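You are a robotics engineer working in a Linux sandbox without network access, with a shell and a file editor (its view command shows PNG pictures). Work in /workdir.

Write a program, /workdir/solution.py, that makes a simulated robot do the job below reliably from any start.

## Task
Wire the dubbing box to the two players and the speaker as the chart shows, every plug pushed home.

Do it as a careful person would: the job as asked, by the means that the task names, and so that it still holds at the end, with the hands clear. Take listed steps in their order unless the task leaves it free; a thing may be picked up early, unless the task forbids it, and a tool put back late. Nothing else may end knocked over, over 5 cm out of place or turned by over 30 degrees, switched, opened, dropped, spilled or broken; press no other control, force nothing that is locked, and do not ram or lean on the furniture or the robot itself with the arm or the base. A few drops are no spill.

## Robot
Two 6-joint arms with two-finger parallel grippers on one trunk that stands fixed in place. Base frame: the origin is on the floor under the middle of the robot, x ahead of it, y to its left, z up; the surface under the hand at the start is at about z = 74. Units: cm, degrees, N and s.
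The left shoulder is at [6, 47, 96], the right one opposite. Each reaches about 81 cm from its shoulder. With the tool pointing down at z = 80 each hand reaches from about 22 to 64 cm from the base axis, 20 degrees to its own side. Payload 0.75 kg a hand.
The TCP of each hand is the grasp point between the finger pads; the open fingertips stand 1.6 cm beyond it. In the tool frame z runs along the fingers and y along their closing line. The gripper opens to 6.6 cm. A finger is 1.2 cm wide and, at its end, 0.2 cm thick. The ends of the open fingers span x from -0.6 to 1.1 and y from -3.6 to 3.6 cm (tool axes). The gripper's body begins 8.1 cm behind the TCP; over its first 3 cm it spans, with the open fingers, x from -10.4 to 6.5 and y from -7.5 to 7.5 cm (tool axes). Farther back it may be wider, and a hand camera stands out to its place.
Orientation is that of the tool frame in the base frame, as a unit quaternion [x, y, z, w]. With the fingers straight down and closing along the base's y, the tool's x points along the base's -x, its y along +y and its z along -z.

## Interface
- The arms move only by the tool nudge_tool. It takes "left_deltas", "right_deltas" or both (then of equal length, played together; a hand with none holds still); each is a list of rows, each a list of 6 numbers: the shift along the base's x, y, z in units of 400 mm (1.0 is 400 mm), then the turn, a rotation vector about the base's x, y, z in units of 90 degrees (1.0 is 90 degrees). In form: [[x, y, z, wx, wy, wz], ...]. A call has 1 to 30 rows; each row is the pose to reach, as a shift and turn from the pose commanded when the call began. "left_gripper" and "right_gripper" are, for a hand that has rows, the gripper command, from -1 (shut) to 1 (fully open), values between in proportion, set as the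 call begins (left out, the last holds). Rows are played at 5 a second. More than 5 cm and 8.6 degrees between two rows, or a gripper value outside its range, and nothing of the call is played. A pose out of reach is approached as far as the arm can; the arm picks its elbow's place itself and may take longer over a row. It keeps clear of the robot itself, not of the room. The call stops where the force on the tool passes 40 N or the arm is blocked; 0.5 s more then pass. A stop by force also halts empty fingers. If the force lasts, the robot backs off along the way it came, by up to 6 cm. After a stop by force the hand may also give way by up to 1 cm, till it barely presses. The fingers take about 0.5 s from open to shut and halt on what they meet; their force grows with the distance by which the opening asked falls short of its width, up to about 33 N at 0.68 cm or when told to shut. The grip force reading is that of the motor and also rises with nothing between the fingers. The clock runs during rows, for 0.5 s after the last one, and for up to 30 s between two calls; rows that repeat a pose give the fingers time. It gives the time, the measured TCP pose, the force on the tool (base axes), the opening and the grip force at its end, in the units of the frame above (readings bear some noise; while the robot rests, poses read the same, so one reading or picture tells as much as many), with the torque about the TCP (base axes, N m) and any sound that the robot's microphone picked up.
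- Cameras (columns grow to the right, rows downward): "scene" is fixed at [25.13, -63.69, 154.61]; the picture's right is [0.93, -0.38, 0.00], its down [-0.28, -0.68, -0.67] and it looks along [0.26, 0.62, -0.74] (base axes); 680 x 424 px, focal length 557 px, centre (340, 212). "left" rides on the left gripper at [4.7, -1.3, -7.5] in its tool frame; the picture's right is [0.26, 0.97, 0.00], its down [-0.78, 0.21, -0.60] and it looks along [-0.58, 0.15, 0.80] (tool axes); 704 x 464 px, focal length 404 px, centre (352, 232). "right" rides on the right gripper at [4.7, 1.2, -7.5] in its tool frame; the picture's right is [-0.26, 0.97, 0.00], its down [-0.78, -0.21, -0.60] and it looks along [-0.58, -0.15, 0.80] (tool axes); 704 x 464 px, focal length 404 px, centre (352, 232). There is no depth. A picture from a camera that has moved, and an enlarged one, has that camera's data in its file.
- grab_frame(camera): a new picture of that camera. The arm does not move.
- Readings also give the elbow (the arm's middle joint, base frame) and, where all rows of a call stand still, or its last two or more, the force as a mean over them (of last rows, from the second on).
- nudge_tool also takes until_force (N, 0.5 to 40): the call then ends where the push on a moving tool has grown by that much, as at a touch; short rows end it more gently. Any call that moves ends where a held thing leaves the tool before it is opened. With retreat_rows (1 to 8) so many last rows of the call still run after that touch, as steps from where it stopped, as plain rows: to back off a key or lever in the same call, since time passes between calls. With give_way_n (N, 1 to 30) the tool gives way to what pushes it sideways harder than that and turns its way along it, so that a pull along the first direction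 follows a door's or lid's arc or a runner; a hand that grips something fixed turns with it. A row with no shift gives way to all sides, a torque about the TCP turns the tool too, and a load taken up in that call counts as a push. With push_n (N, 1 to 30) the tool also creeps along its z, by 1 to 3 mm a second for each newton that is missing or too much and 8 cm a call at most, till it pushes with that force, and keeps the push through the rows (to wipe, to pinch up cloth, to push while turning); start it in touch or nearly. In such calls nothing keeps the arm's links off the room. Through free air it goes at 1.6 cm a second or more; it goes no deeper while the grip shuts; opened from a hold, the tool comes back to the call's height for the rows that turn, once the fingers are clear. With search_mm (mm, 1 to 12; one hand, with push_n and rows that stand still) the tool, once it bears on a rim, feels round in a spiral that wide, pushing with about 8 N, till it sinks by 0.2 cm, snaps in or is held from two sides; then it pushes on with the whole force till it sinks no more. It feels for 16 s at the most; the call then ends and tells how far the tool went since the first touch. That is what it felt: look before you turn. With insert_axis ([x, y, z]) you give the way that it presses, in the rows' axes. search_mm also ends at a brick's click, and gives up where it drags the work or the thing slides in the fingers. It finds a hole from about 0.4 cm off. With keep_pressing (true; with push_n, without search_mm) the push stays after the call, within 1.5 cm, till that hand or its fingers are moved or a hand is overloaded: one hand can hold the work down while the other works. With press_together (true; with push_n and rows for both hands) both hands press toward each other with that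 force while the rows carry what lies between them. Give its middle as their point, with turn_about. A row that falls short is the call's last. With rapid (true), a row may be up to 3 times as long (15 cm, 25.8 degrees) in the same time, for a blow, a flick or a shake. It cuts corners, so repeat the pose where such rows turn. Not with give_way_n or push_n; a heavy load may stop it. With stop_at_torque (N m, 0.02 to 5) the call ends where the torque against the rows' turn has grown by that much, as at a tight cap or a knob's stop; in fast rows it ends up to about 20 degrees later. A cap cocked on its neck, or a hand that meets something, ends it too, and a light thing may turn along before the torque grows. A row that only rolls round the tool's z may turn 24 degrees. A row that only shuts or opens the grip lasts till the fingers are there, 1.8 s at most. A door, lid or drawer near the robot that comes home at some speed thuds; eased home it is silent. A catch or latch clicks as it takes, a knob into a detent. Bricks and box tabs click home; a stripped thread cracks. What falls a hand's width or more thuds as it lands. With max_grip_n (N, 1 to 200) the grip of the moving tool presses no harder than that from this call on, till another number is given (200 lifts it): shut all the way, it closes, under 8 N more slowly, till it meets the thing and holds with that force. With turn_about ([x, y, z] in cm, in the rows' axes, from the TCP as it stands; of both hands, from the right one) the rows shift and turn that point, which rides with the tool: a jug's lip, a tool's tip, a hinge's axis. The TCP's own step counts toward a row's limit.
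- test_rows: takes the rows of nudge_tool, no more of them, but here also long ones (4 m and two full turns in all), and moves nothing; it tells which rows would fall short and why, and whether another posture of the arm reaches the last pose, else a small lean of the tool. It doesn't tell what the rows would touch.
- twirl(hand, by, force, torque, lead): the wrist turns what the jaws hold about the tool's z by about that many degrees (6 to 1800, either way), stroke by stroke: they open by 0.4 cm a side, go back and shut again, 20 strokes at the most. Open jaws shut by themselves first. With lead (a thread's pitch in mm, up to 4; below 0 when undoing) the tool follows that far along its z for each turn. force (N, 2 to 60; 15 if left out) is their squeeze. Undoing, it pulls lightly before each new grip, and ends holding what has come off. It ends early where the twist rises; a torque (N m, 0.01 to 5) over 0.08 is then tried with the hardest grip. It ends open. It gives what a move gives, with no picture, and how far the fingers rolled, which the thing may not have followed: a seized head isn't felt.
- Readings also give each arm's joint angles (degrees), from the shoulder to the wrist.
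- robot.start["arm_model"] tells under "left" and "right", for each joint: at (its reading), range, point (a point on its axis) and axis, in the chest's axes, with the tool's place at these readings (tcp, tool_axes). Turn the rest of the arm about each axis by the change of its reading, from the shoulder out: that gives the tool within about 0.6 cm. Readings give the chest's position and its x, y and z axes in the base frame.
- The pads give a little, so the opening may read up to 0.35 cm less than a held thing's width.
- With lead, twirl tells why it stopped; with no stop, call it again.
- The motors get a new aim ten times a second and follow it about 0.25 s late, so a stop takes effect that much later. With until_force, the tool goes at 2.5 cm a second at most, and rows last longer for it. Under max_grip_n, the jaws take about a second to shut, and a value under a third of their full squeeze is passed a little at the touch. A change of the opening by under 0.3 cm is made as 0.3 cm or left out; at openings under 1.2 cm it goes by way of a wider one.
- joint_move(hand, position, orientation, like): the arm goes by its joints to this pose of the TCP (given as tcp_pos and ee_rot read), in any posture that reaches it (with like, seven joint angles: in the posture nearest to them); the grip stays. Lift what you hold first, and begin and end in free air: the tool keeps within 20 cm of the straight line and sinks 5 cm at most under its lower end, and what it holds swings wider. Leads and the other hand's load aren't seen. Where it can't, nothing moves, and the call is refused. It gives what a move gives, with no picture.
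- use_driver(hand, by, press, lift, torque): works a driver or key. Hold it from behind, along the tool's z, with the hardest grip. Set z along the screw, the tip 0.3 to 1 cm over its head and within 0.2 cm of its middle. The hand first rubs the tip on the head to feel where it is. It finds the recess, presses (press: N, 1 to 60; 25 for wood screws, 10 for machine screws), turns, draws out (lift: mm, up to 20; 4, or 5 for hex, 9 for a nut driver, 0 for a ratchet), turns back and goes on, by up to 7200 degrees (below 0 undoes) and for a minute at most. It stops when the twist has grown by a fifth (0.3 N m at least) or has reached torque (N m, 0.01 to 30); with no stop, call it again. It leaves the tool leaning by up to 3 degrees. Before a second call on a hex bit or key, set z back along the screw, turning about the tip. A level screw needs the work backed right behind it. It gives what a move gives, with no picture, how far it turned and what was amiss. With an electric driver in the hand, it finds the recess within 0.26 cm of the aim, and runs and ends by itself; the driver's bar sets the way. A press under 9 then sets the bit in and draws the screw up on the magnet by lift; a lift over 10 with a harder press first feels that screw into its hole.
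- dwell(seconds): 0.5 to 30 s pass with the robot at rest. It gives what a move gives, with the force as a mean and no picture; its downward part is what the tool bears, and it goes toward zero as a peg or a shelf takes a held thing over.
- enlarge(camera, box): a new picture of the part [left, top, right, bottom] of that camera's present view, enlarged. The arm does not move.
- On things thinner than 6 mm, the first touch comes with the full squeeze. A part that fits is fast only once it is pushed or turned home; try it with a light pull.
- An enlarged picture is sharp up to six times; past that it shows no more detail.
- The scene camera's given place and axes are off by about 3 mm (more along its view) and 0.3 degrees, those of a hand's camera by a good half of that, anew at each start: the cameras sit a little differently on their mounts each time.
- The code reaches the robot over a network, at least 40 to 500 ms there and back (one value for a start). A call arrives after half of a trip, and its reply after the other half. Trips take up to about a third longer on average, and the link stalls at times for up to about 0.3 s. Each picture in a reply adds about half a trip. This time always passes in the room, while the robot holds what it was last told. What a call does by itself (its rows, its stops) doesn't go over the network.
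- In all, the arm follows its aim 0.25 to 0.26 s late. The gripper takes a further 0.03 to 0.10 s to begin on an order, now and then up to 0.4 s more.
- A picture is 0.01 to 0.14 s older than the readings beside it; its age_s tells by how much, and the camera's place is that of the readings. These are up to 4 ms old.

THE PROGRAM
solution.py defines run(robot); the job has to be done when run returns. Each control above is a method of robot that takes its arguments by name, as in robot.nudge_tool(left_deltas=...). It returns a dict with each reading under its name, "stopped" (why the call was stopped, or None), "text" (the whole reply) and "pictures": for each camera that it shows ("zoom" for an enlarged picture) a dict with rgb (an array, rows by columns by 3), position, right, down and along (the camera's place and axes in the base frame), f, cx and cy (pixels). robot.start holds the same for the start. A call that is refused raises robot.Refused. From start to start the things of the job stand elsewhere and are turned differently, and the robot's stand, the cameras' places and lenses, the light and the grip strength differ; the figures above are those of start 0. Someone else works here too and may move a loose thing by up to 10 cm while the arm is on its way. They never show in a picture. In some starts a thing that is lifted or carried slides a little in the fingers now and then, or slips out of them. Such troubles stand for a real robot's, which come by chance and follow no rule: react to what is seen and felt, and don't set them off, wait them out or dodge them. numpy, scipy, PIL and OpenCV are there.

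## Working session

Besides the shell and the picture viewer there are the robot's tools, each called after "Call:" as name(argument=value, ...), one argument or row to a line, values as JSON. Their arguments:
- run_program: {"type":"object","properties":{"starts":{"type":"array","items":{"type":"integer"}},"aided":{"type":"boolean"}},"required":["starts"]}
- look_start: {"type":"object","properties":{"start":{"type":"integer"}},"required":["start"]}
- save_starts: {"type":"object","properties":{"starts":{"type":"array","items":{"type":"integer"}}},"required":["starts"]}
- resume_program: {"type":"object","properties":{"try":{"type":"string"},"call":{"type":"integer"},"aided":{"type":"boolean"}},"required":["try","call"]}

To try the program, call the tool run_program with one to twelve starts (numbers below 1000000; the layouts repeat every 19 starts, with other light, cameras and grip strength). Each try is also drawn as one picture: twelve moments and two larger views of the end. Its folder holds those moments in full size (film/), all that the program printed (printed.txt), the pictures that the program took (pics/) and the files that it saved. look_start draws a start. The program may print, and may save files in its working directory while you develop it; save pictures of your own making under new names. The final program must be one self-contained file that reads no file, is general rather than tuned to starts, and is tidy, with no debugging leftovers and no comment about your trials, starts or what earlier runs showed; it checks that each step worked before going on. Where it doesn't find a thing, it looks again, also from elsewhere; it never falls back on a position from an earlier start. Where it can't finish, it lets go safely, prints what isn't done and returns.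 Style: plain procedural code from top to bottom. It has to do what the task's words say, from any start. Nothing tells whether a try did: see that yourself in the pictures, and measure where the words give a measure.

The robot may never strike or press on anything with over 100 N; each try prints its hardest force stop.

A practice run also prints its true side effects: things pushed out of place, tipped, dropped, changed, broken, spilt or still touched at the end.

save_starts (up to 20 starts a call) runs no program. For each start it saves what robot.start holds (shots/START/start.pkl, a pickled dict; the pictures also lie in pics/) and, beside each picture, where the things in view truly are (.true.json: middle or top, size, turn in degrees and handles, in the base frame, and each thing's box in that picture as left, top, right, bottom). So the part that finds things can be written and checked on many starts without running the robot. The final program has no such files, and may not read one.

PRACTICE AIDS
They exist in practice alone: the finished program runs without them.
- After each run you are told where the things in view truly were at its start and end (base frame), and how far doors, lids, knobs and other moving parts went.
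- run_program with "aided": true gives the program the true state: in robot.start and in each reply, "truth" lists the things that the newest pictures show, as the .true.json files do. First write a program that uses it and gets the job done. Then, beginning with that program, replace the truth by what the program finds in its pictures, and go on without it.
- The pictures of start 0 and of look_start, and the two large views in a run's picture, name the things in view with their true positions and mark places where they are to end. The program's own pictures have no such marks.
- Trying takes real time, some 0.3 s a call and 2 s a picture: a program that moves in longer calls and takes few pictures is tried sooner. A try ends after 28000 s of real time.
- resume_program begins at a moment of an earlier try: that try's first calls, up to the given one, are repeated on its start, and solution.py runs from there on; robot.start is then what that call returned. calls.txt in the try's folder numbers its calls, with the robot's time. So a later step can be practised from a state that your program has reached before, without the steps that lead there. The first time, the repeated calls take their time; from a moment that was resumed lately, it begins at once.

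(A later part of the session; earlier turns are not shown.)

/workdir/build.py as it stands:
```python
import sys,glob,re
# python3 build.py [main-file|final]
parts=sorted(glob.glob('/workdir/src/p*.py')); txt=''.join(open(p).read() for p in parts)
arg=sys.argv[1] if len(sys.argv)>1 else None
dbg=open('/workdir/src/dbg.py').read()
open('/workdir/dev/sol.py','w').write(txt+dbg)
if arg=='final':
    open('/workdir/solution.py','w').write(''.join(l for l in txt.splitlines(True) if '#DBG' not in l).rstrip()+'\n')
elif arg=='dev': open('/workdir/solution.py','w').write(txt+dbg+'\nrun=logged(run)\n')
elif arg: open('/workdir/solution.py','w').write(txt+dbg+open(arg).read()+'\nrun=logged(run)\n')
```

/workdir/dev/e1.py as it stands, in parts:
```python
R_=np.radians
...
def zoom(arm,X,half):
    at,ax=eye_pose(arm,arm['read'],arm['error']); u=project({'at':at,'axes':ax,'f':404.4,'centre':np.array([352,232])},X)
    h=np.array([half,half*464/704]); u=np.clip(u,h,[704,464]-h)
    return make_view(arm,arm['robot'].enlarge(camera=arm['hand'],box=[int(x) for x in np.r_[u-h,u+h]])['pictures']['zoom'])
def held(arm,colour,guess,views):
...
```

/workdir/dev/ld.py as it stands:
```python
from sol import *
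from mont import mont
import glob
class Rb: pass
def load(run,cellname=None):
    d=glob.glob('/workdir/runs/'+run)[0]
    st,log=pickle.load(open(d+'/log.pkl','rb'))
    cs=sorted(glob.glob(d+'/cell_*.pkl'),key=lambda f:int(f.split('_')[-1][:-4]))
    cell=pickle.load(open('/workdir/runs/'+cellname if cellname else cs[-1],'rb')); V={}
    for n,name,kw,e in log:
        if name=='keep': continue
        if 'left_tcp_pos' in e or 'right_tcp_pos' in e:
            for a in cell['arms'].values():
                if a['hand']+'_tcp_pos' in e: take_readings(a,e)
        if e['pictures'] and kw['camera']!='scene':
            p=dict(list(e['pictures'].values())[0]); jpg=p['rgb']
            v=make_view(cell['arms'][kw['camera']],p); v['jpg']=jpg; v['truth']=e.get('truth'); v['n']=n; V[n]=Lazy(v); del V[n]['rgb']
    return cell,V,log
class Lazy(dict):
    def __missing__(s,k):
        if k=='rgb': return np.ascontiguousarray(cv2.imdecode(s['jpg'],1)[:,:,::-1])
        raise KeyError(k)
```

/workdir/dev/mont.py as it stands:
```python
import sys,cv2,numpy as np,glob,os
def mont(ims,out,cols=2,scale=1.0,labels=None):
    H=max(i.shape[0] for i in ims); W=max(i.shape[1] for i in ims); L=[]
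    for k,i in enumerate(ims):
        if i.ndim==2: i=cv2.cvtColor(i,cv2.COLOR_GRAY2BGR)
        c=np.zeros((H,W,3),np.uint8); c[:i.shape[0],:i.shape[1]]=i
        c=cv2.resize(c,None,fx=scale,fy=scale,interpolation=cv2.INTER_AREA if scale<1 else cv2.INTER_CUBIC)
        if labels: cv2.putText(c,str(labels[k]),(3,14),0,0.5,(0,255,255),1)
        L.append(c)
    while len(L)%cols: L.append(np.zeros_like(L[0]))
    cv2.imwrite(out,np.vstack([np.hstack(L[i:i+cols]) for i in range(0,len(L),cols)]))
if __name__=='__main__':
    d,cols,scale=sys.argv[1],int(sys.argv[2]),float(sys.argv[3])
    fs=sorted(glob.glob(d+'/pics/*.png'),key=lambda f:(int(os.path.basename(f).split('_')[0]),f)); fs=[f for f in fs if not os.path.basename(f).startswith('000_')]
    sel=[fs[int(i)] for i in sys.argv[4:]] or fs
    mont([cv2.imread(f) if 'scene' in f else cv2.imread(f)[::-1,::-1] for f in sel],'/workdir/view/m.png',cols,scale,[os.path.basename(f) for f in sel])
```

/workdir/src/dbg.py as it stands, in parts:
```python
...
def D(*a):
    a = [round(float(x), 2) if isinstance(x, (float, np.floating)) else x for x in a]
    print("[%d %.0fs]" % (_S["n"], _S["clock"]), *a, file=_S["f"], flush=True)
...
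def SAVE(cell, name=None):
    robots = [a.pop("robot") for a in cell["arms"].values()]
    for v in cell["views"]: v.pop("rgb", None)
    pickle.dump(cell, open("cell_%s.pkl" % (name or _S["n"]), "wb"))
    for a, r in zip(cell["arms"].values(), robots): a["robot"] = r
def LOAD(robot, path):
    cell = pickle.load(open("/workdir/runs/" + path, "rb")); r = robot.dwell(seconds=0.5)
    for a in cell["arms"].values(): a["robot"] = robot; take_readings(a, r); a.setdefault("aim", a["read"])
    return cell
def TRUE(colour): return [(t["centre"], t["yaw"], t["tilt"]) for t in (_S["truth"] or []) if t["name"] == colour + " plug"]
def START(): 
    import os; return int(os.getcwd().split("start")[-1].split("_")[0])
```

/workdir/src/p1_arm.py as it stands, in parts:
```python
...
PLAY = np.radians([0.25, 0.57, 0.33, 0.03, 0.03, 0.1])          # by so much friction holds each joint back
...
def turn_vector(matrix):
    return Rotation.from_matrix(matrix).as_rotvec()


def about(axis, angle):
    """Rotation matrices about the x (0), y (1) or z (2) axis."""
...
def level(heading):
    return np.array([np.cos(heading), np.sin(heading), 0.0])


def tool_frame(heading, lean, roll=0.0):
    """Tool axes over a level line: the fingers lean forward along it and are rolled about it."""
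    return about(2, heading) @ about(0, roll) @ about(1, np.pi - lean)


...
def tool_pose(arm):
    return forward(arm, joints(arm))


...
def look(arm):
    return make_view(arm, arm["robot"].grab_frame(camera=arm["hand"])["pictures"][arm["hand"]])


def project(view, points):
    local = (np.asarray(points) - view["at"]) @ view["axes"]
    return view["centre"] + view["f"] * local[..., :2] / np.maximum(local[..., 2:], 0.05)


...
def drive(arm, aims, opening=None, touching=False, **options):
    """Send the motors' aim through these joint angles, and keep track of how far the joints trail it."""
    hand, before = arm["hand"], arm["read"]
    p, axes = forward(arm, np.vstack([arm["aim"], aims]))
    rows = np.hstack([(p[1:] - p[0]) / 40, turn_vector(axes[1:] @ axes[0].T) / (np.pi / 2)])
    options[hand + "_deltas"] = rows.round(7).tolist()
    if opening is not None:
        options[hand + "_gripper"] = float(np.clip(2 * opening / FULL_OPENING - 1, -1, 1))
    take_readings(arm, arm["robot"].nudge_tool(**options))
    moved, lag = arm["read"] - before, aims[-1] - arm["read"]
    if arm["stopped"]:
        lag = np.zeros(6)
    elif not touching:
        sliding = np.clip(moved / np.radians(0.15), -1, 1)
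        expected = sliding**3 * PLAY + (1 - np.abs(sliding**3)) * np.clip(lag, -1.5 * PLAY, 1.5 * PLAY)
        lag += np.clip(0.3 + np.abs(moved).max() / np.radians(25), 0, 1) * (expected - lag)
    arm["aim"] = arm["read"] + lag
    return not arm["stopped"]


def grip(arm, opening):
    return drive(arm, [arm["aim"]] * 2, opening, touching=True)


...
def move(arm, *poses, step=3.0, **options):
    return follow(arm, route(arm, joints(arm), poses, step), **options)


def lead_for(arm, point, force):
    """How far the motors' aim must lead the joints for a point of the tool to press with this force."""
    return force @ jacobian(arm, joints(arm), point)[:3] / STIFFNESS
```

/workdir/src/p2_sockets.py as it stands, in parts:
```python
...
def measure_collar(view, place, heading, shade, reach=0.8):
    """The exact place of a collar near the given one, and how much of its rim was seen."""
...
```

```bash
cd /workdir && r=$(ls -d runs/* | tail -1); cat $r/dbg.txt; python3 dev/mont.py $r 6 0.37 $(seq 1 22)
```

```text
[2 76s]   goto [-5  0  3] None tip [-4.41  0.05  2.76] [ 8.1  2.8 -4.3] None []
[3 77s]   goto [-2.   0.3 -0.5] None tip [-2.12  0.14 -0.47] [-7.1 -2.   3.4] None []
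[4 78s]   goto [-1.2  0.3 -0.5] None tip [-1.14  0.18 -0.5 ] [-8.9 -2.4  2.8] None []
[5 78s] collar [-0.01  0.14  0.08] 0.71
[5 78s] try (0, 0)
[6 79s]   goto [-0.3  0.   0. ] None tip [-0.24 -0.19 -0.03] [-8.1 -4.5  1.9] None []
[7 80s]   goto [-0.3  0.   0. ] None tip [-0.3  -0.05 -0.03] [ 0.8  0.5 -1.7] None []
[9 82s]   goto [0.45 0.   0.  ] 1 tip [ 0.16  0.12 -0.05] [-9.2 -4.1  0.9] None []
[11 83s]   goto [-0.4   0.12 -0.05] 0 tip [-0.51  0.25 -0.23] [ 9.2  2.7 -4.5] None []
[11 83s] try (0, 0)
[12 84s]   goto [-0.3  0.   0. ] None tip [-0.34  0.1  -0.16] [ 7.9  3.6 -4.8] None []
[13 85s]   goto [-0.3  0.   0. ] None tip [-0.34  0.09 -0.14] [ 7.1  3.1 -5.1] None []
[14 86s]   goto [-0.3  0.   0. ] None tip [-0.37 -0.05 -0.2 ] [ 4.8  3.  -4.3] None []
[15 88s]   goto [-0.3  0.   0. ] None tip [-0.43 -0.04 -0.2 ] [ 0.5  0.5 -2.4] None []
[17 89s]   goto [0.45 0.   0.  ] 1 tip [ 0.39 -0.01 -0.1 ] [-8.6 -3.3  0.7] None []
[19 91s]   goto [-0.4  -0.01 -0.1 ] 0 tip [-0.23 -0.11 -0.32] [ 9.2  2.  -5.5] None []
[19 91s] try (0.15, 0)
[20 92s]   goto [-0.3   0.15  0.  ] None tip [-0.41  0.07 -0.38] [ 1.7 -0.4 -4.6] None []
[21 93s]   goto [-0.3   0.15  0.  ] None tip [-0.42 -0.04 -0.4 ] [ 1.5  0.6 -5.2] None []
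[22 94s]   goto [-0.3   0.15  0.  ] None tip [-0.44  0.03 -0.38] [ 2.6  1.3 -4.6] None []
[23 95s]   goto [-0.3   0.15  0.  ] None tip [-0.34  0.06 -0.3 ] [ 4.6  0.3 -3.7] None []
[25 97s]   goto [0.45 0.15 0.  ] 1 tip [ 0.11  0.36 -0.06] [-14.   -4.1   4.1] None []
[27 98s]   goto [-0.4   0.36 -0.06] 0 tip [-0.25  0.45 -0.16] [ 8.5  3.8 -5. ] None []
[27 98s] try (-0.15, 0)
[28 99s]   goto [-0.3  -0.15  0.  ] None tip [-0.11  0.13 -0.04] [ 7.9  3.4 -5.6] None []
[29 100s]   goto [-0.3  -0.15  0.  ] None tip [-0.23 -0.14 -0.04] [ 8.7  4.9 -2.9] None []
[31 102s]   goto [ 0.45 -0.15  0.  ] 1 tip [ 0.23 -0.05 -0.03] [-10.4  -3.2   1.4] None []
[33 103s]   goto [-0.4  -0.05 -0.03] 0 tip [-0.47 -0.27  0.02] [ 8.   2.6 -5.2] None []
[33 103s] try (0, 0.15)
[34 104s]   goto [-0.3   0.    0.15] None tip [-0.44 -0.19  0.07] [-6.4 -3.5  0.3] None []
[35 105s]   goto [-0.3   0.    0.15] None tip [-0.36 -0.14  0.18] [-6.1 -3.3 -0.2] None []
[36 106s]   goto [-0.3   0.    0.15] None tip [-0.23 -0.08  0.3 ] [-6.2 -2.6  0.9] None []
[37 107s]   goto [-0.3   0.    0.15] None tip [-0.13  0.02  0.37] [0.2 0.9 1.3] None []
[39 109s]   goto [0.45 0.   0.15] 1 tip [0.15 0.16 0.16] [-14.6  -5.3   3.9] None []
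[41 110s]   goto [-0.4   0.16  0.16] 0 tip [-0.19  0.15  0.16] [ 8.6  4.2 -5.5] None []
[41 110s] try (0, -0.15)
[42 111s]   goto [-0.3   0.   -0.15] None tip [-0.2   0.08  0.06] [ 0.2 -0.7  2.7] None []
[43 112s]   goto [-0.3   0.   -0.15] None tip [-0.13  0.07  0.08] [1.5 0.7 2.6] None []
[44 114s]   goto [-0.3   0.   -0.15] None tip [-0.2   0.02 -0.01] [2.8 1.1 1.7] None []
[45 115s]   goto [-0.3   0.   -0.15] None tip [-0.19 -0.01 -0.02] [ 0.7 -0.5  2.2] None []
[47 116s]   goto [ 0.45  0.   -0.15] 1 tip [ 0.29 -0.06 -0.07] [-8.3 -3.   2. ] None []
[49 117s]   goto [-0.4  -0.06 -0.07] 0 tip [-0.31 -0.18 -0.2 ] [ 7.7  4.5 -5. ] None []
[49 117s] try (0.25, 0)
[50 118s]   goto [-0.3   0.25  0.  ] None tip [-0.39  0.08 -0.15] [ 0.1 -1.5 -4.6] None []
[51 120s]   goto [-0.3   0.25  0.  ] None tip [-0.23  0.17  0.05] [-1.9 -1.1 -4.2] None []
[52 121s]   goto [-0.3   0.25  0.  ] None tip [-0.17  0.22  0.13] [0.4 0.4 1.6] None []
[53 122s]   goto [-0.3   0.25  0.  ] None tip [-0.34  0.16  0.01] [-2.7 -2.1  2.6] None []
[55 123s]   goto [0.45 0.25 0.  ] 1 tip [0.16 0.45 0.02] [-16.5  -6.5   6.9] None []
[57 124s]   goto [-0.4   0.45  0.02] 0 tip [-0.33  0.69 -0.02] [ 7.8  4.1 -4.1] None []
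[57 124s] try (0, 0.25)
[58 126s]   goto [-0.3   0.    0.25] None tip [-0.08  0.02  0.3 ] [ 8.5  4.2 -5.3] None []
[59 127s]   goto [-0.3   0.    0.25] None tip [-0.25 -0.08  0.23] [ 9.2  2.6 -5.3] None []
[60 128s]   goto [-0.3   0.    0.25] None tip [-0.26 -0.08  0.24] [ 7.9  2.8 -4.8] None []
[61 129s]   goto [-0.3   0.    0.25] None tip [-0.27 -0.07  0.24] [ 8.1  2.7 -4.1] None []
[63 130s]   goto [0.45 0.   0.25] 1 tip [0.18 0.09 0.58] [-14.2  -4.3   6.9] None []
[65 132s]   goto [-0.4   0.09  0.58] 0 tip [-0.38  0.01  0.77] [ 7.4  4.1 -4. ] None []
[65 132s] try (0, -0.25)
[66 133s]   goto [-0.3   0.   -0.25] None tip [-0.26 -0.01  0.09] [-6.2 -2.6  3.1] None []
[67 134s]   goto [-0.3   0.   -0.25] None tip [-0.27 -0.05 -0.04] [-8.  -4.2  2.3] None []
[68 135s]   goto [-0.3   0.   -0.25] None tip [-0.31 -0.07 -0.17] [-7.  -3.8  3. ] None []
[69 136s]   goto [-0.3   0.   -0.25] None tip [-0.19  0.01 -0.12] [-2.4 -1.3  3. ] None []
[71 138s]   goto [ 0.45  0.   -0.25] 1 tip [ 0.15  0.34 -0.37] [-13.9  -3.3   3.8] None []
[73 139s]   goto [-0.4   0.34 -0.37] 0 tip [-0.35  0.35 -0.49] [ 9.7  3.4 -4.7] None []
[73 139s] try (0, 0)
[74 140s]   goto [-0.3  0.   0. ] None tip [-0.24  0.02 -0.14] [ 7.7  4.5 -5.7] None []
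[75 141s]   goto [-0.3  0.   0. ] None tip [-0.23 -0.03 -0.13] [ 6.7  1.5 -5.1] None []
[76 142s]   goto [-0.3  0.   0. ] None tip [-0.25 -0.04 -0.12] [ 8.3  2.2 -6.1] None []
[77 143s]   goto [-0.3  0.   0. ] None tip [-0.38 -0.   -0.2 ] [ 8.4  2.6 -4.8] None []
[79 145s]   goto [0.45 0.   0.  ] 1 tip [ 0.26  0.1  -0.08] [-9.1 -4.2  1.6] None []
[81 146s]   goto [-0.4   0.1  -0.08] 0 tip [-0.59  0.17 -0.29] [ 8.2  4.4 -3.9] None []
[81 146s] try (0, 0)
[82 147s]   goto [-0.3  0.   0. ] None tip [-0.45  0.06 -0.13] [ 3.7  0.2 -4.9] None []
[83 149s]   goto [-0.3  0.   0. ] None tip [-0.43  0.06 -0.1 ] [ 3.2  1.4 -6.2] None []
[84 150s]   goto [-0.3  0.   0. ] None tip [-0.4   0.1  -0.06] [-1.9 -0.6 -3.8] None []
[85 151s]   goto [-0.3  0.   0. ] None tip [-0.37  0.09 -0.02] [-1.4 -0.8 -3.4] None []
[87 152s]   goto [0.45 0.   0.  ] 1 tip [ 0.25  0.04 -0.02] [-9.6 -1.9  2. ] None []
[89 154s]   goto [-0.4   0.04 -0.02] 0 tip [-0.59  0.02 -0.26] [ 8.6  3.2 -4.1] None []
```

View /workdir/view/m.png

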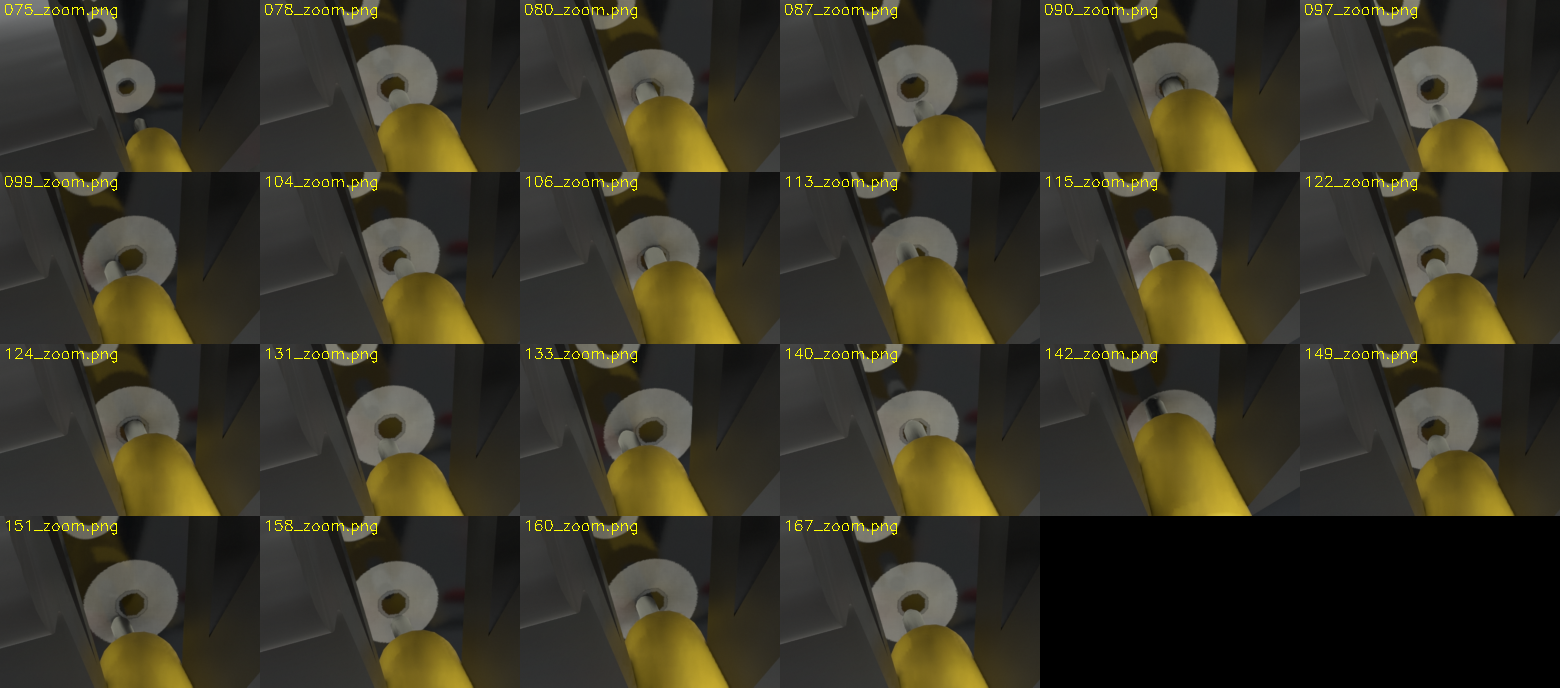

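```bash
cd /workdir && python3 - <<'EOF'
s=open('/workdir/src/p1_arm.py').read()
old=s[s.index("        sliding = np.clip(moved"):s.index('    arm["aim"] = arm["read"] + lag')]
s=s.replace(old,'''        sliding = np.clip(moved / np.radians(0.15), -1, 1) ** 3
        expected = sliding * PLAY + (1 - np.abs(sliding)) * np.clip(lag, -PLAY, PLAY)
        trust = 0.6 - 0.25 * np.abs(sliding) + np.abs(moved).max() / np.radians(40)
        lag += np.minimum(trust, 1) * (expected - lag)
''')
open('/workdir/src/p1_arm.py','w').write(s)
EOF
cat dev/e1.py > dev/e2.py && cat >> dev/e2.py <<'EOF'
def run(robot):
    cell=LOAD(robot,'005_start%d/cell_55.pkl'%START()); arm=cell['arms']['right']; g=cell['g']
    S=cell['sockets'][8].copy(); hd=cell['units'][2,2]; A=tool_frame(hd,R_(25),R_(15)); n=level(hd); F=about(2,hd)
    T=g[0]+2.5*g[1]
    def tip():
        P,A1=tool_pose(arm); return (P+A1@T-S)@F
    def goto(d,force=None,**k):
        move(arm,(S+F@np.array(d)-A@T,A),load=None if force is None else lead_for(arm,T,force*n),**k); D('  goto',np.array(d),force,'tip',tip(),'rot',np.degrees(turn_vector(tool_pose(arm)[1]@A.T)),arm['force'],arm['stopped'],[l for l in arm['told'].split('\n') if not l.startswith(('left','right','chest','clock'))],TRUE('yellow')[-1:])
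    def inhand():
        P,A1=tool_pose(arm); held(arm,'yellow',g,[zoom(arm,P+A1@g[0],190)])
    goto([-5,0,3]); goto([-2,0.3,-.5]); goto([-1.2,0.3,-.5])
    v=zoom(arm,S,120); X,seen=measure_collar(v,S,hd,1); D('collar',X-S,seen); S=X; inhand()
    for off in [(0,0)]*6:
        D('try',off)
        for k in range(4):
            goto([-.2,*off])
            if np.linalg.norm(tip()[1:]-off)<.08 and k: break
        goto([.7,*off],force=2,step=.5); zoom(arm,S,80)
        t=tip()
        if t[0]>.4: break
        goto([-.4,*t[1:]],step=.8)
    for f in (3,6,9,12,15,18,22,26):
        goto([min(tip()[0]+.4,1.55),0,0],force=f,step=.3); inhand()
    goto(tip(),force=0); inhand()
    SAVE(cell)
    grip(arm,2.6); look(arm); P,A1=tool_pose(arm); move(arm,(P-4*A1[:,2],A1)); look(arm); D(TRUE('yellow'))
    move(arm,(S+[-6,-3,6],tool_frame(R_(50),R_(10)))); zoom(arm,S,120)
EOF
python3 build.py dev/e2.py
```

```text
(no output)
```

Call:
resume_program(
  try="005_start1",
  call=55,
  aided=true,
)

```text
start 1: the program crashed; ended at 95 s after 28 calls; force stops 0; side effects: copy yellow lead b is still touched; picture: runs/010_start1/film.png
truly, at the start (base frame, cm): green lead middle [28.3, 4.2, 74.3]; green plug middle [25.9, 25.5, 74.6], turned 3.0 degrees; green plug middle [29.9, 25.6, 74.6], turned 3.0 degrees; white lead middle [42.1, -24.5, 74.3]; white plug middle [34.3, -12.9, 74.6], turned 27.0 degrees; white plug middle [37.8, -11.1, 74.6], turned 27.0 degrees; red lead middle [50.3, -27.8, 74.9]; red plug middle [43.6, -20.8, 74.6], turned 27.0 degrees; red plug middle [47.1, -19.0, 74.6], turned 28.0 degrees; yellow lead middle [31.2, -31.1, 74.4]; yellow plug middle [30.6, -21.3, 74.8], turned -1.0 degrees; yellow plug middle [34.8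, -22.0, 74.6], turned -11.0 degrees; blue lead middle [44.3, 11.9, 74.3]; blue plug middle [43.5, 26.1, 74.6], turned -2.0 degrees; blue plug middle [47.5, 25.9, 74.6], turned -3.0 degrees; orange lead middle [46.4, 18.2, 74.4]
truly, at the end (base frame, cm): green lead middle [28.3, 4.2, 74.3]; green plug middle [25.9, 25.5, 74.6], turned 3.0 degrees; green plug middle [29.9, 25.6, 74.6], turned 3.0 degrees; white lead middle [42.1, -24.5, 74.3]; white plug middle [34.3, -12.9, 74.7], turned 27.0 degrees; white plug middle [37.8, -11.1, 74.6], turned 27.0 degrees; red lead middle [50.3, -27.8, 74.9]; red plug middle [43.6, -20.8, 74.6], turned 27.0 degrees; red plug middle [47.1, -19.0, 74.6], turned 28.0 degrees; yellow lead middle [41.7, -27.3, 75.7]; yellow plug middle [29.5, -20.6, 74.7], turned 53.0 degrees; yellow plug middle [55.0, -23.6, 78.2], turned -90.0 degrees; blue lead middle [44.3, 11.9, 74.3]; blue plug middle [43.5, 26.1, 74.6], turned -2.0 degrees; blue plug middle [47.5, 25.9, 74.6], turned -3.0 degrees; orange lead middle [46.4, 18.2, 74.4]
Traceback (most recent call last):
  File "solution.py", line 655, in wrapped
    try: fn(_Proxy(robot))
         ~~^^^^^^^^^^^^^^^
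  File "solution.py", line 741, in run
    goto(tip(),force=0); inhand()
    ~~~~^^^^^^^^^^^^^^^
  File "solution.py", line 725, in goto
    move(arm,(S+F@np.array(d)-A@T,A),load=None if force is None else lead_for(arm,T,force*n),**k); D('  goto',np.array(d),force,'tip',tip(),'rot',np.degrees(turn_vector(tool_pose(arm)[1]@A.T)),arm['force'],arm['stopped'],[l for l in arm['told'].split('\n') if not l.startswith(('left','right','chest','clock'))],TRUE('yellow')[-1:])
    ~~~~^^^^^^^^^^^^^^^^^^^^^^^^^^^^^^^^^^^^^^^^^^^^^^^^^^^^^^^^^^^^^^^^^^^^^^^^^^^^^^^^^^^^^^^^^
  File "solution.py", line 224, in move
    return follow(arm, route(arm, joints(arm), poses, step), **options)
  File "solution.py", line 206, in follow
    return all(drive(arm, aims[first:first + 30], touching=load is not None, **options)
  File "solution.py", line 206, in <genexpr>
    return all(drive(arm, aims[first:first + 30], touching=load is not None, **options)
               ~~~~~^^^^^^^^^^^^^^^^^^^^^^^^^^^^^^^^^^^^^^^^^^^^^^^^^^^^^^^^^^^^^^^^^^^
  File "solution.py", line 180, in drive
    take_readings(arm, arm["robot"].nudge_tool(**options))
                       ~~~~~~~~~~~~~~~~~~~~~~~^^^^^^^^^^^
  File "solution.py", line 644, in call
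    r = getattr(s._r, name)(**kw)
Refused: row 1 steps farther than a row can; nothing moved
```

```bash
cd /workdir && r=$(ls -d runs/* | tail -1); cat $r/dbg.txt | sed 's/world.*//' ; python3 dev/mont.py $r 4 0.55
```

```text
[2 75s]   goto [-5  0  3] None tip [-4.47  0.04  2.69] rot [ 0.16 -0.09  0.09] [ 8.2  3.1 -4. ] None [] [([48.9, -23.5, 80.9], -89.0, 90)]
[3 76s]   goto [-2.   0.3 -0.5] None tip [-2.    0.21 -0.44] rot [-0.21  0.05 -0.21] [-6.2 -1.4  3.3] None [] [([51.4, -23.4, 77.8], -90.0, 90)]
[4 78s]   goto [-1.2  0.3 -0.5] None tip [-1.13  0.19 -0.56] rot [-0.12  0.11 -0.11] [-8.9 -2.5  2.8] None [] [([52.3, -23.4, 77.7], -90.0, 90)]
[5 78s] collar [-0.01  0.14  0.08] 0.71
[6 78s] held [ 0.15 -0.1   1.43] [-0.91  0.    0.42] lean 24.71 tip [-2.12 -0.09  2.48] 1.0 
[6 78s] try (0, 0)
[7 79s]   goto [-0.2  0.   0. ] None tip [-0.22 -0.07  0.02] rot [ 0.   -0.18 -0.04] [-8.9 -3.3  2.5] None [] [([53.2, -23.5, 78.3], -89.0, 90)]
[8 80s]   goto [-0.2  0.   0. ] None tip [-0.26  0.1   0.  ] rot [ 0.21 -0.12  0.34] [-7.8 -2.7  1.8] None [] [([53.1, -23.4, 78.3], -89.0, 90)]
[9 82s]   goto [-0.2  0.   0. ] None tip [-0.23 -0.05  0.01] rot [-0.02  0.18 -0.01] [-7.6 -3.9  1.8] None [] [([53.2, -23.5, 78.3], -90.0, 90)]
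[10 83s]   goto [0.7 0.  0. ] 2 tip [ 0.64  0.02 -0.11] rot [-0.27  0.05  0.04] [-11.9  -3.7   2.1] None [] [([54.0, -23.5, 78.2], -90.0, 90)]
[12 84s]   goto [1.04 0.   0.  ] 3 tip [ 0.95  0.03 -0.12] rot [-0.23  0.3  -0.17] [-14.7  -4.5   4.6] None [] [([54.3, -23.5, 78.2], -90.0, 90)]
[13 84s] held [ 0.17 -0.1   1.42] [-0.91  0.    0.42] lean 24.95 tip [-2.1  -0.09  2.48] 1.0 
[14 86s]   goto [1.35 0.   0.  ] 6 tip [ 1.27  0.04 -0.14] rot [-0.36  0.38  0.15] [-19.   -5.6   4.8] None [] [([54.6, -23.5, 78.2], -90.0, 90)]
[15 86s] held [ 0.16 -0.1   1.43] [-0.91  0.    0.42] lean 24.73 tip [-2.11 -0.09  2.48] 1.0 
[16 88s]   goto [1.55 0.   0.  ] 9 tip [ 1.5   0.05 -0.13] rot [-0.22  0.15  0.03] [-20.3  -5.4   2.3] None ['heard: snap'] [([54.9, -23.5, 78.2], -90.0, 90)]
[17 88s] held [ 0.17 -0.1   1.43] [-0.91  0.    0.42] lean 24.69 tip [-2.11 -0.09  2.47] 1.0 
[18 89s]   goto [1.55 0.   0.  ] 12 tip [ 1.57  0.   -0.14] rot [-0.44 -0.02  0.43] [-9.9 -0.3 -5. ] None [] [([55.0, -23.6, 78.2], -90.0, 90)]
[19 89s] held [ 0.17 -0.1   1.43] [-0.9   0.    0.43] lean 25.3 tip [-2.09 -0.09  2.5 ] 1.0 
[20 90s]   goto [1.55 0.   0.  ] 15 tip [ 1.59  0.   -0.12] rot [-0.34 -0.13  0.44] [-16.1  -1.6  -7. ] None [] [([55.0, -23.6, 78.2], -90.0, 90)]
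[21 90s] held [ 0.18 -0.1   1.43] [-0.9   0.    0.43] lean 25.37 tip [-2.08 -0.1   2.5 ] 1.0 
[22 92s]   goto [1.55 0.   0.  ] 18 tip [ 1.6   0.01 -0.13] rot [-0.34 -0.13  0.44] [-15.7  -1.   -5.7] None [] [([55.0, -23.6, 78.2], -90.0, 90)]
[23 92s] held [ 0.18 -0.1   1.43] [-0.9   0.    0.43] lean 25.45 tip [-2.07 -0.1   2.5 ] 1.0 
[24 93s]   goto [1.55 0.   0.  ] 22 tip [ 1.65  0.02 -0.13] rot [-0.62 -0.34  0.38] [-18.9  -3.   -6.3] None [] [([55.0, -23.6, 78.2], -90.0, 90)]
[25 93s] held [ 0.2  -0.1   1.43] [-0.9  -0.    0.43] lean 25.68 tip [-2.05 -0.1   2.51] 1.0 
[26 95s]   goto [1.55 0.   0.  ] 26 tip [ 1.7   0.05 -0.11] rot [-0.48 -0.4   0.61] [-21.6  -1.6  -7.1] None [] [([55.0, -23.6, 78.2], -90.0, 90)]
[27 95s] held [ 0.26 -0.1   1.44] [-0.9  -0.    0.43] lean 25.72 tip [-1.99 -0.1   2.53] 1.0 
[27 95s] Traceback (most recent call last):
  File "solution.py", line 655, in wrapped
    try: fn(_Proxy(robot))
         ~~^^^^^^^^^^^^^^^
  File "solution.py", line 741, in run
    goto(tip(),force=0); inhand()
    ~~~~^^^^^^^^^^^^^^^
  File "solution.py", line 725, in goto
    move(arm,(S+F@np.array(d)-A@T,A),load=None if force is None else lead_for(arm,T,force*n),**k); D('  goto',np.array(d),force,'tip',tip(),'rot',np.degrees(turn_vector(tool_pose(arm)[1]@A.T)),arm['force'],arm['stopped'],[l for l in arm['told'].split('\n') if not l.startswith(('left','right','chest','clock'))],TRUE('yellow')[-1:])
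    ~~~~^^^^^^^^^^^^^^^^^^^^^^^^^^^^^^^^^^^^^^^^^^^^^^^^^^^^^^^^^^^^^^^^^^^^^^^^^^^^^^^^^^^^^^^^^
  File "solution.py", line 224, in move
    return follow(arm, route(arm, joints(arm), poses, step), **options)
  File "solution.py", line 206, in follow
    return all(drive(arm, aims[first:first + 30], touching=load is not None, **options)
               for first in range(0, len(aims), 30))
  File "solution.py", line 206, in <genexpr>
    return all(drive(arm, aims[first:first + 30], touching=load is not None, **options)
               ~~~~~^^^^^^^^^^^^^^^^^^^^^^^^^^^^^^^^^^^^^^^^^^^^^^^^^^^^^^^^^^^^^^^^^^^
  File "solution.py", line 180, in drive
    take_readings(arm, arm["robot"].nudge_tool(**options))
                       ~~~~~~~~~~~~~~~~~~~~~~~^^^^^^^^^^^
  File "solution.py", line 644, in call
    r = getattr(s._r, name)(**kw)
    return self._answer()
           ~~~~~~~~~~~~^^
Refused: row 1 steps farther than a row can; nothing moved
```

View /workdir/view/m.png

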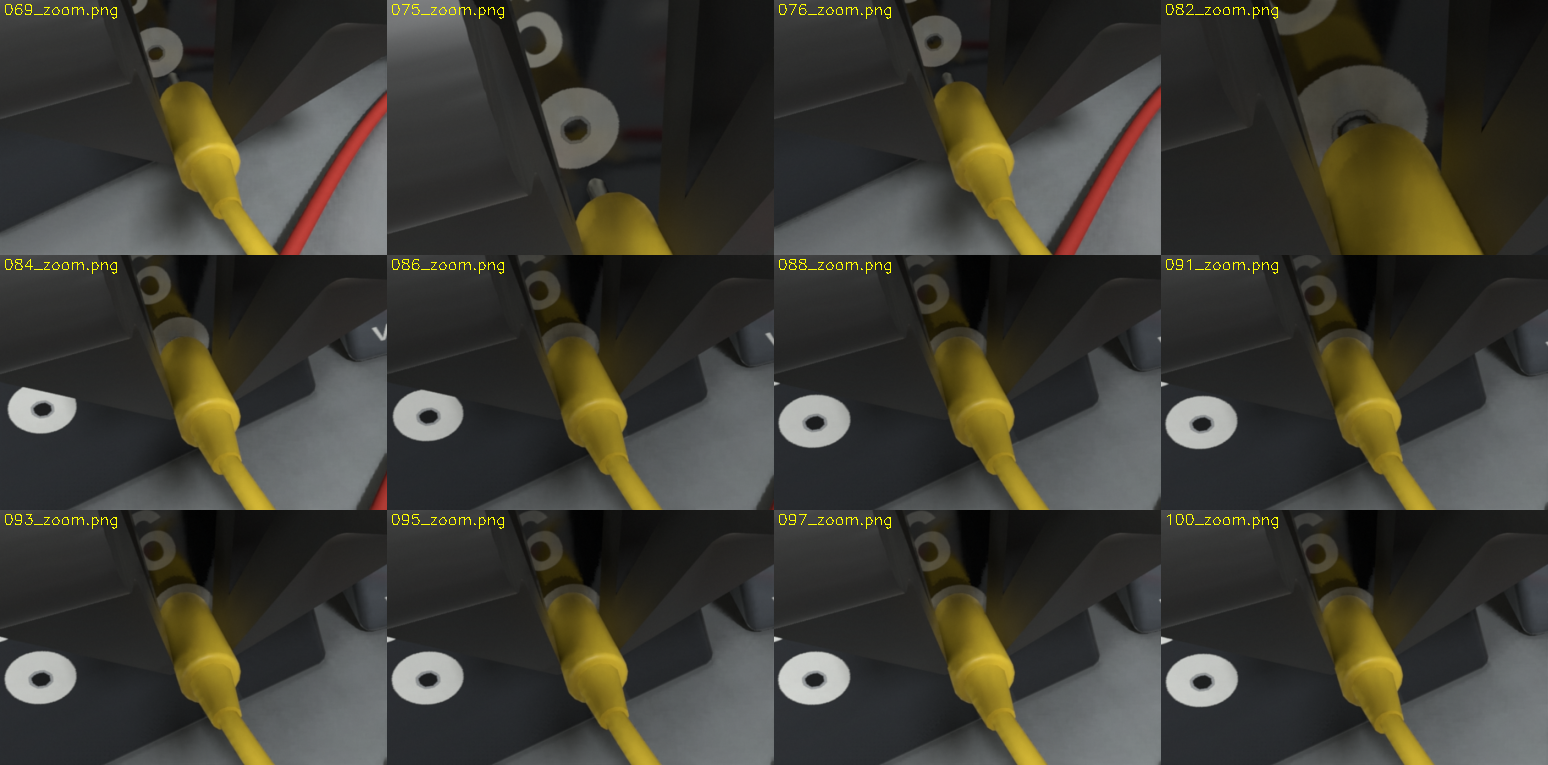

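```bash
cd /workdir
cd dev && python3 - <<'EOF'
from ld import *
ims=[]
for run in ('005_start1','005_start12'):
    cell,V,log=load(run)
    tools=[(n,v) for n,k,name,v in log if k=='keep']
    for n,(P,A) in tools:
        v=V[n+1]; im=np.ascontiguousarray(v['rgb'][:,:,::-1]); im=(255*(im/255.)**.55).astype(np.uint8)
        im=cv2.resize(im,None,fx=3,fy=3,interpolation=cv2.INTER_CUBIC)
        loc=(v['at']-P)@A; ax=0 if abs(loc[1])>abs(loc[0]) else 1; print(loc)
        for a in range(-12,13,2):
            for z in range(-20,3,2):
                X=np.zeros(3); X[ax]=a; X[2]=z; u=(project(v,P+A@X)+.5)*3
                cv2.circle(im,tuple(int(t) for t in u),4 if a%10==0 and z%10==0 else 2,(0,0,255) if a>0 else (0,255,255) if a==0 else (255,100,0),-1)
        c=((project(v,P+A@[0,0,-7])+.5)*3).astype(int); x0=max(c[0]-480,0); y0=max(c[1]-400,0)
        ims.append(im[y0:y0+800,x0:x0+960][::-1,::-1])
mont(ims[:2],'../view/m.png',2,0.85)
EOF
```

```text
[-0.54 40.55 -4.52]
[-40.15  -0.46  -4.34]
[-0.42 41.4  -4.03]
[-40.43  -0.24  -3.78]
```

View /workdir/view/m.png

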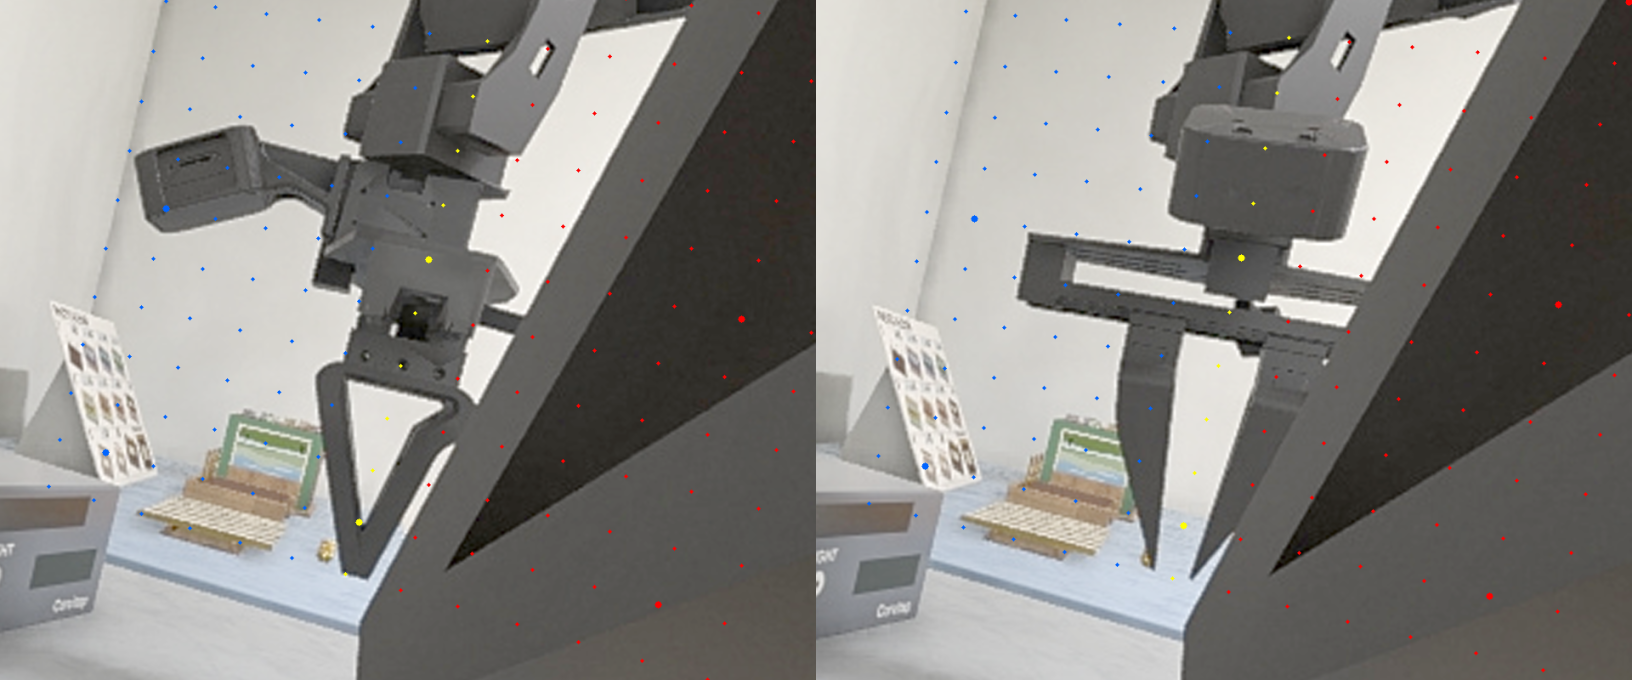

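```bash
cd /workdir
python3 - <<'EOF'
import json,glob
for s in range(20):
    T={}
    for f in glob.glob('/workdir/shots/%d/**/*.true.json'%s,recursive=True):
        j=json.load(open(f)); j=j if isinstance(j,list) else j.get('things',j)
        for t in j:
            c=t.get('centre') or t.get('middle') or t.get('top')
            if 'lead' not in t['name']: T[(t['name'],tuple(c))]=(t.get('yaw'),t.get('tilt'))
    print(s,' '.join('%s(%.0f,%.0f,%s)'%(k[0][0] if 'plug' in k[0] else k[0],k[1][0],k[1][1],None if v[0] is None else int(v[0])) for k,v in sorted(T.items())))
EOF
```

```text
0 b(46,26,7) b(50,27,7) g(27,25,0) g(31,25,0) r(43,-19,2) r(47,-19,42) w(34,-8,33) w(38,-6,32) y(48,-5,-15) y(52,-6,-15)
1 b(44,26,-2) b(48,26,-3) g(26,26,3) g(30,26,3) r(44,-21,27) r(47,-19,28) w(34,-13,27) w(38,-11,27) y(31,-21,-1) y(35,-22,-11)
2 b(44,24,-29) b(47,22,-29) g(24,16,17) g(28,17,17) r(48,-39,26) r(52,-38,10) w(42,-20,1) w(43,-19,11) y(34,-34,-15) y(38,-36,-27)
3 b(45,24,-26) b(49,22,-26) g(25,22,-13) g(29,21,-13) r(47,-41,-27) r(50,-44,-36) w(34,-19,-17) w(38,-20,-18) y(45,-29,27) y(48,-27,27)
4 b(47,31,4) b(51,32,4) g(31,26,10) g(35,27,10) r(48,-30,-13) r(52,-32,-22) w(32,-36,8) w(36,-35,8) y(36,-25,-5) y(40,-26,-5)
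5 b(40,31,-6) b(45,31,-6) g(24,37,14) g(28,38,14) r(43,-6,-7) r(47,-7,-13) w(26,-6,-16) w(30,-7,-16) y(43,-14,21) y(49,-14,6)
6 b(48,26,-5) b(52,26,-5) g(31,17,-10) g(35,17,-10) r(47,-23,23) r(51,-22,14) w(29,-36,-2) w(33,-36,-2) y(40,-34,3) y(44,-34,-8)
7 b(43,36,17) b(47,37,17) g(25,29,4) g(29,29,4) r(43,-26,-13) r(47,-26,-13) w(28,-30,35) w(32,-27,57) y(33,-14,-3) y(37,-15,-3)
8 b(41,23,9) b(45,23,9) g(20,23,3) g(24,23,3) r(34,-23,-6) r(38,-24,-10) w(23,-24,13) w(27,-24,12) y(23,-33,28) y(27,-33,9)
9 b(47,18,-15) b(50,17,-15) g(30,12,15) o(39,22,-4) r(42,-41,9) r(46,-40,2) w(30,-31,16) w(34,-30,16) y(40,-28,-14) y(44,-30,-19)
10 b(42,25,-7) b(46,25,-7) g(26,27,2) g(30,27,2) r(44,-28,-16) r(48,-29,-12) w(37,-17,9) w(41,-16,9) y(34,-36,8) y(39,-36,-5)
11 b(47,25,-21) b(51,24,-15) g(28,26,6) g(32,26,6) r(47,-12,-12) r(50,-13,-11) w(30,-15,32) w(34,-13,35) y(42,-20,17) y(46,-19,17)
12 b(44,26,-17) b(48,25,-17) g(24,21,7) g(28,22,7) r(46,-36,20) r(50,-36,11) w(26,-16,-2) w(30,-16,-6) y(41,-17,5) y(45,-17,-5)
13 b(39,26,0) b(43,26,0) g(19,16,5) g(23,16,4) r(37,-38,36) r(41,-36,34) w(23,-34,-7) w(27,-34,-8) y(31,-23,36) y(34,-21,36)
14 b(37,22,-9) b(41,22,-9) g(21,10,21) g(25,11,21) r(39,-36,14) r(43,-36,14) w(26,-26,1) w(30,-26,1) y(43,-47,-14) y(47,-48,-13)
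15 b(44,24,-5) b(48,24,-6) g(21,31,10) g(25,32,10) r(38,-28,16) r(42,-27,16) w(36,-13,20) w(40,-11,20) y(30,-31,10) y(34,-31,0)
16 b(43,27,-3) b(47,26,-3) g(26,19,-4) g(30,21,31) r(45,-35,33) r(49,-34,20) w(31,-17,-16) w(35,-18,-16) y(40,-25,3) y(45,-25,-7)
17 b(42,28,-5) b(46,28,-5) g(25,38,-22) g(28,36,-21) r(42,-23,-14) r(46,-23,-10) w(29,-16,37) w(32,-13,38) y(39,-33,12) y(43,-32,-55)
18 b(45,29,-2) b(49,28,-2) g(23,23,-14) g(28,22,-10) r(42,-20,37) r(46,-18,29) w(25,-30,-14) w(29,-31,-14) y(31,-24,31) y(35,-22,19)
19 b(46,26,7) b(50,27,7) g(27,25,0) g(31,25,0) r(43,-20,2) r(47,-19,42) w(34,-8,33) w(38,-6,32) y(48,-5,-15) y(52,-6,-15)
```

```bash
cd /workdir && ls shots/13 shots/13/pics; cd dev; python3 - <<'EOF'
from mont import *
ims=[cv2.imread('/workdir/shots/%d/pics/000_%s.png'%(s,c)) for s,c in [(13,'scene'),(8,'scene'),(14,'scene'),(15,'scene')]]
mont(ims,'../view/m.png',2,1.15,[13,8,14,15])
EOF
```

```text
shots/13:
pics
start.pkl

shots/13/pics:
000_left.json
000_left.png
000_left.true.json
000_right.json
000_right.png
000_right.true.json
000_scene.json
000_scene.png
000_scene.true.json
```

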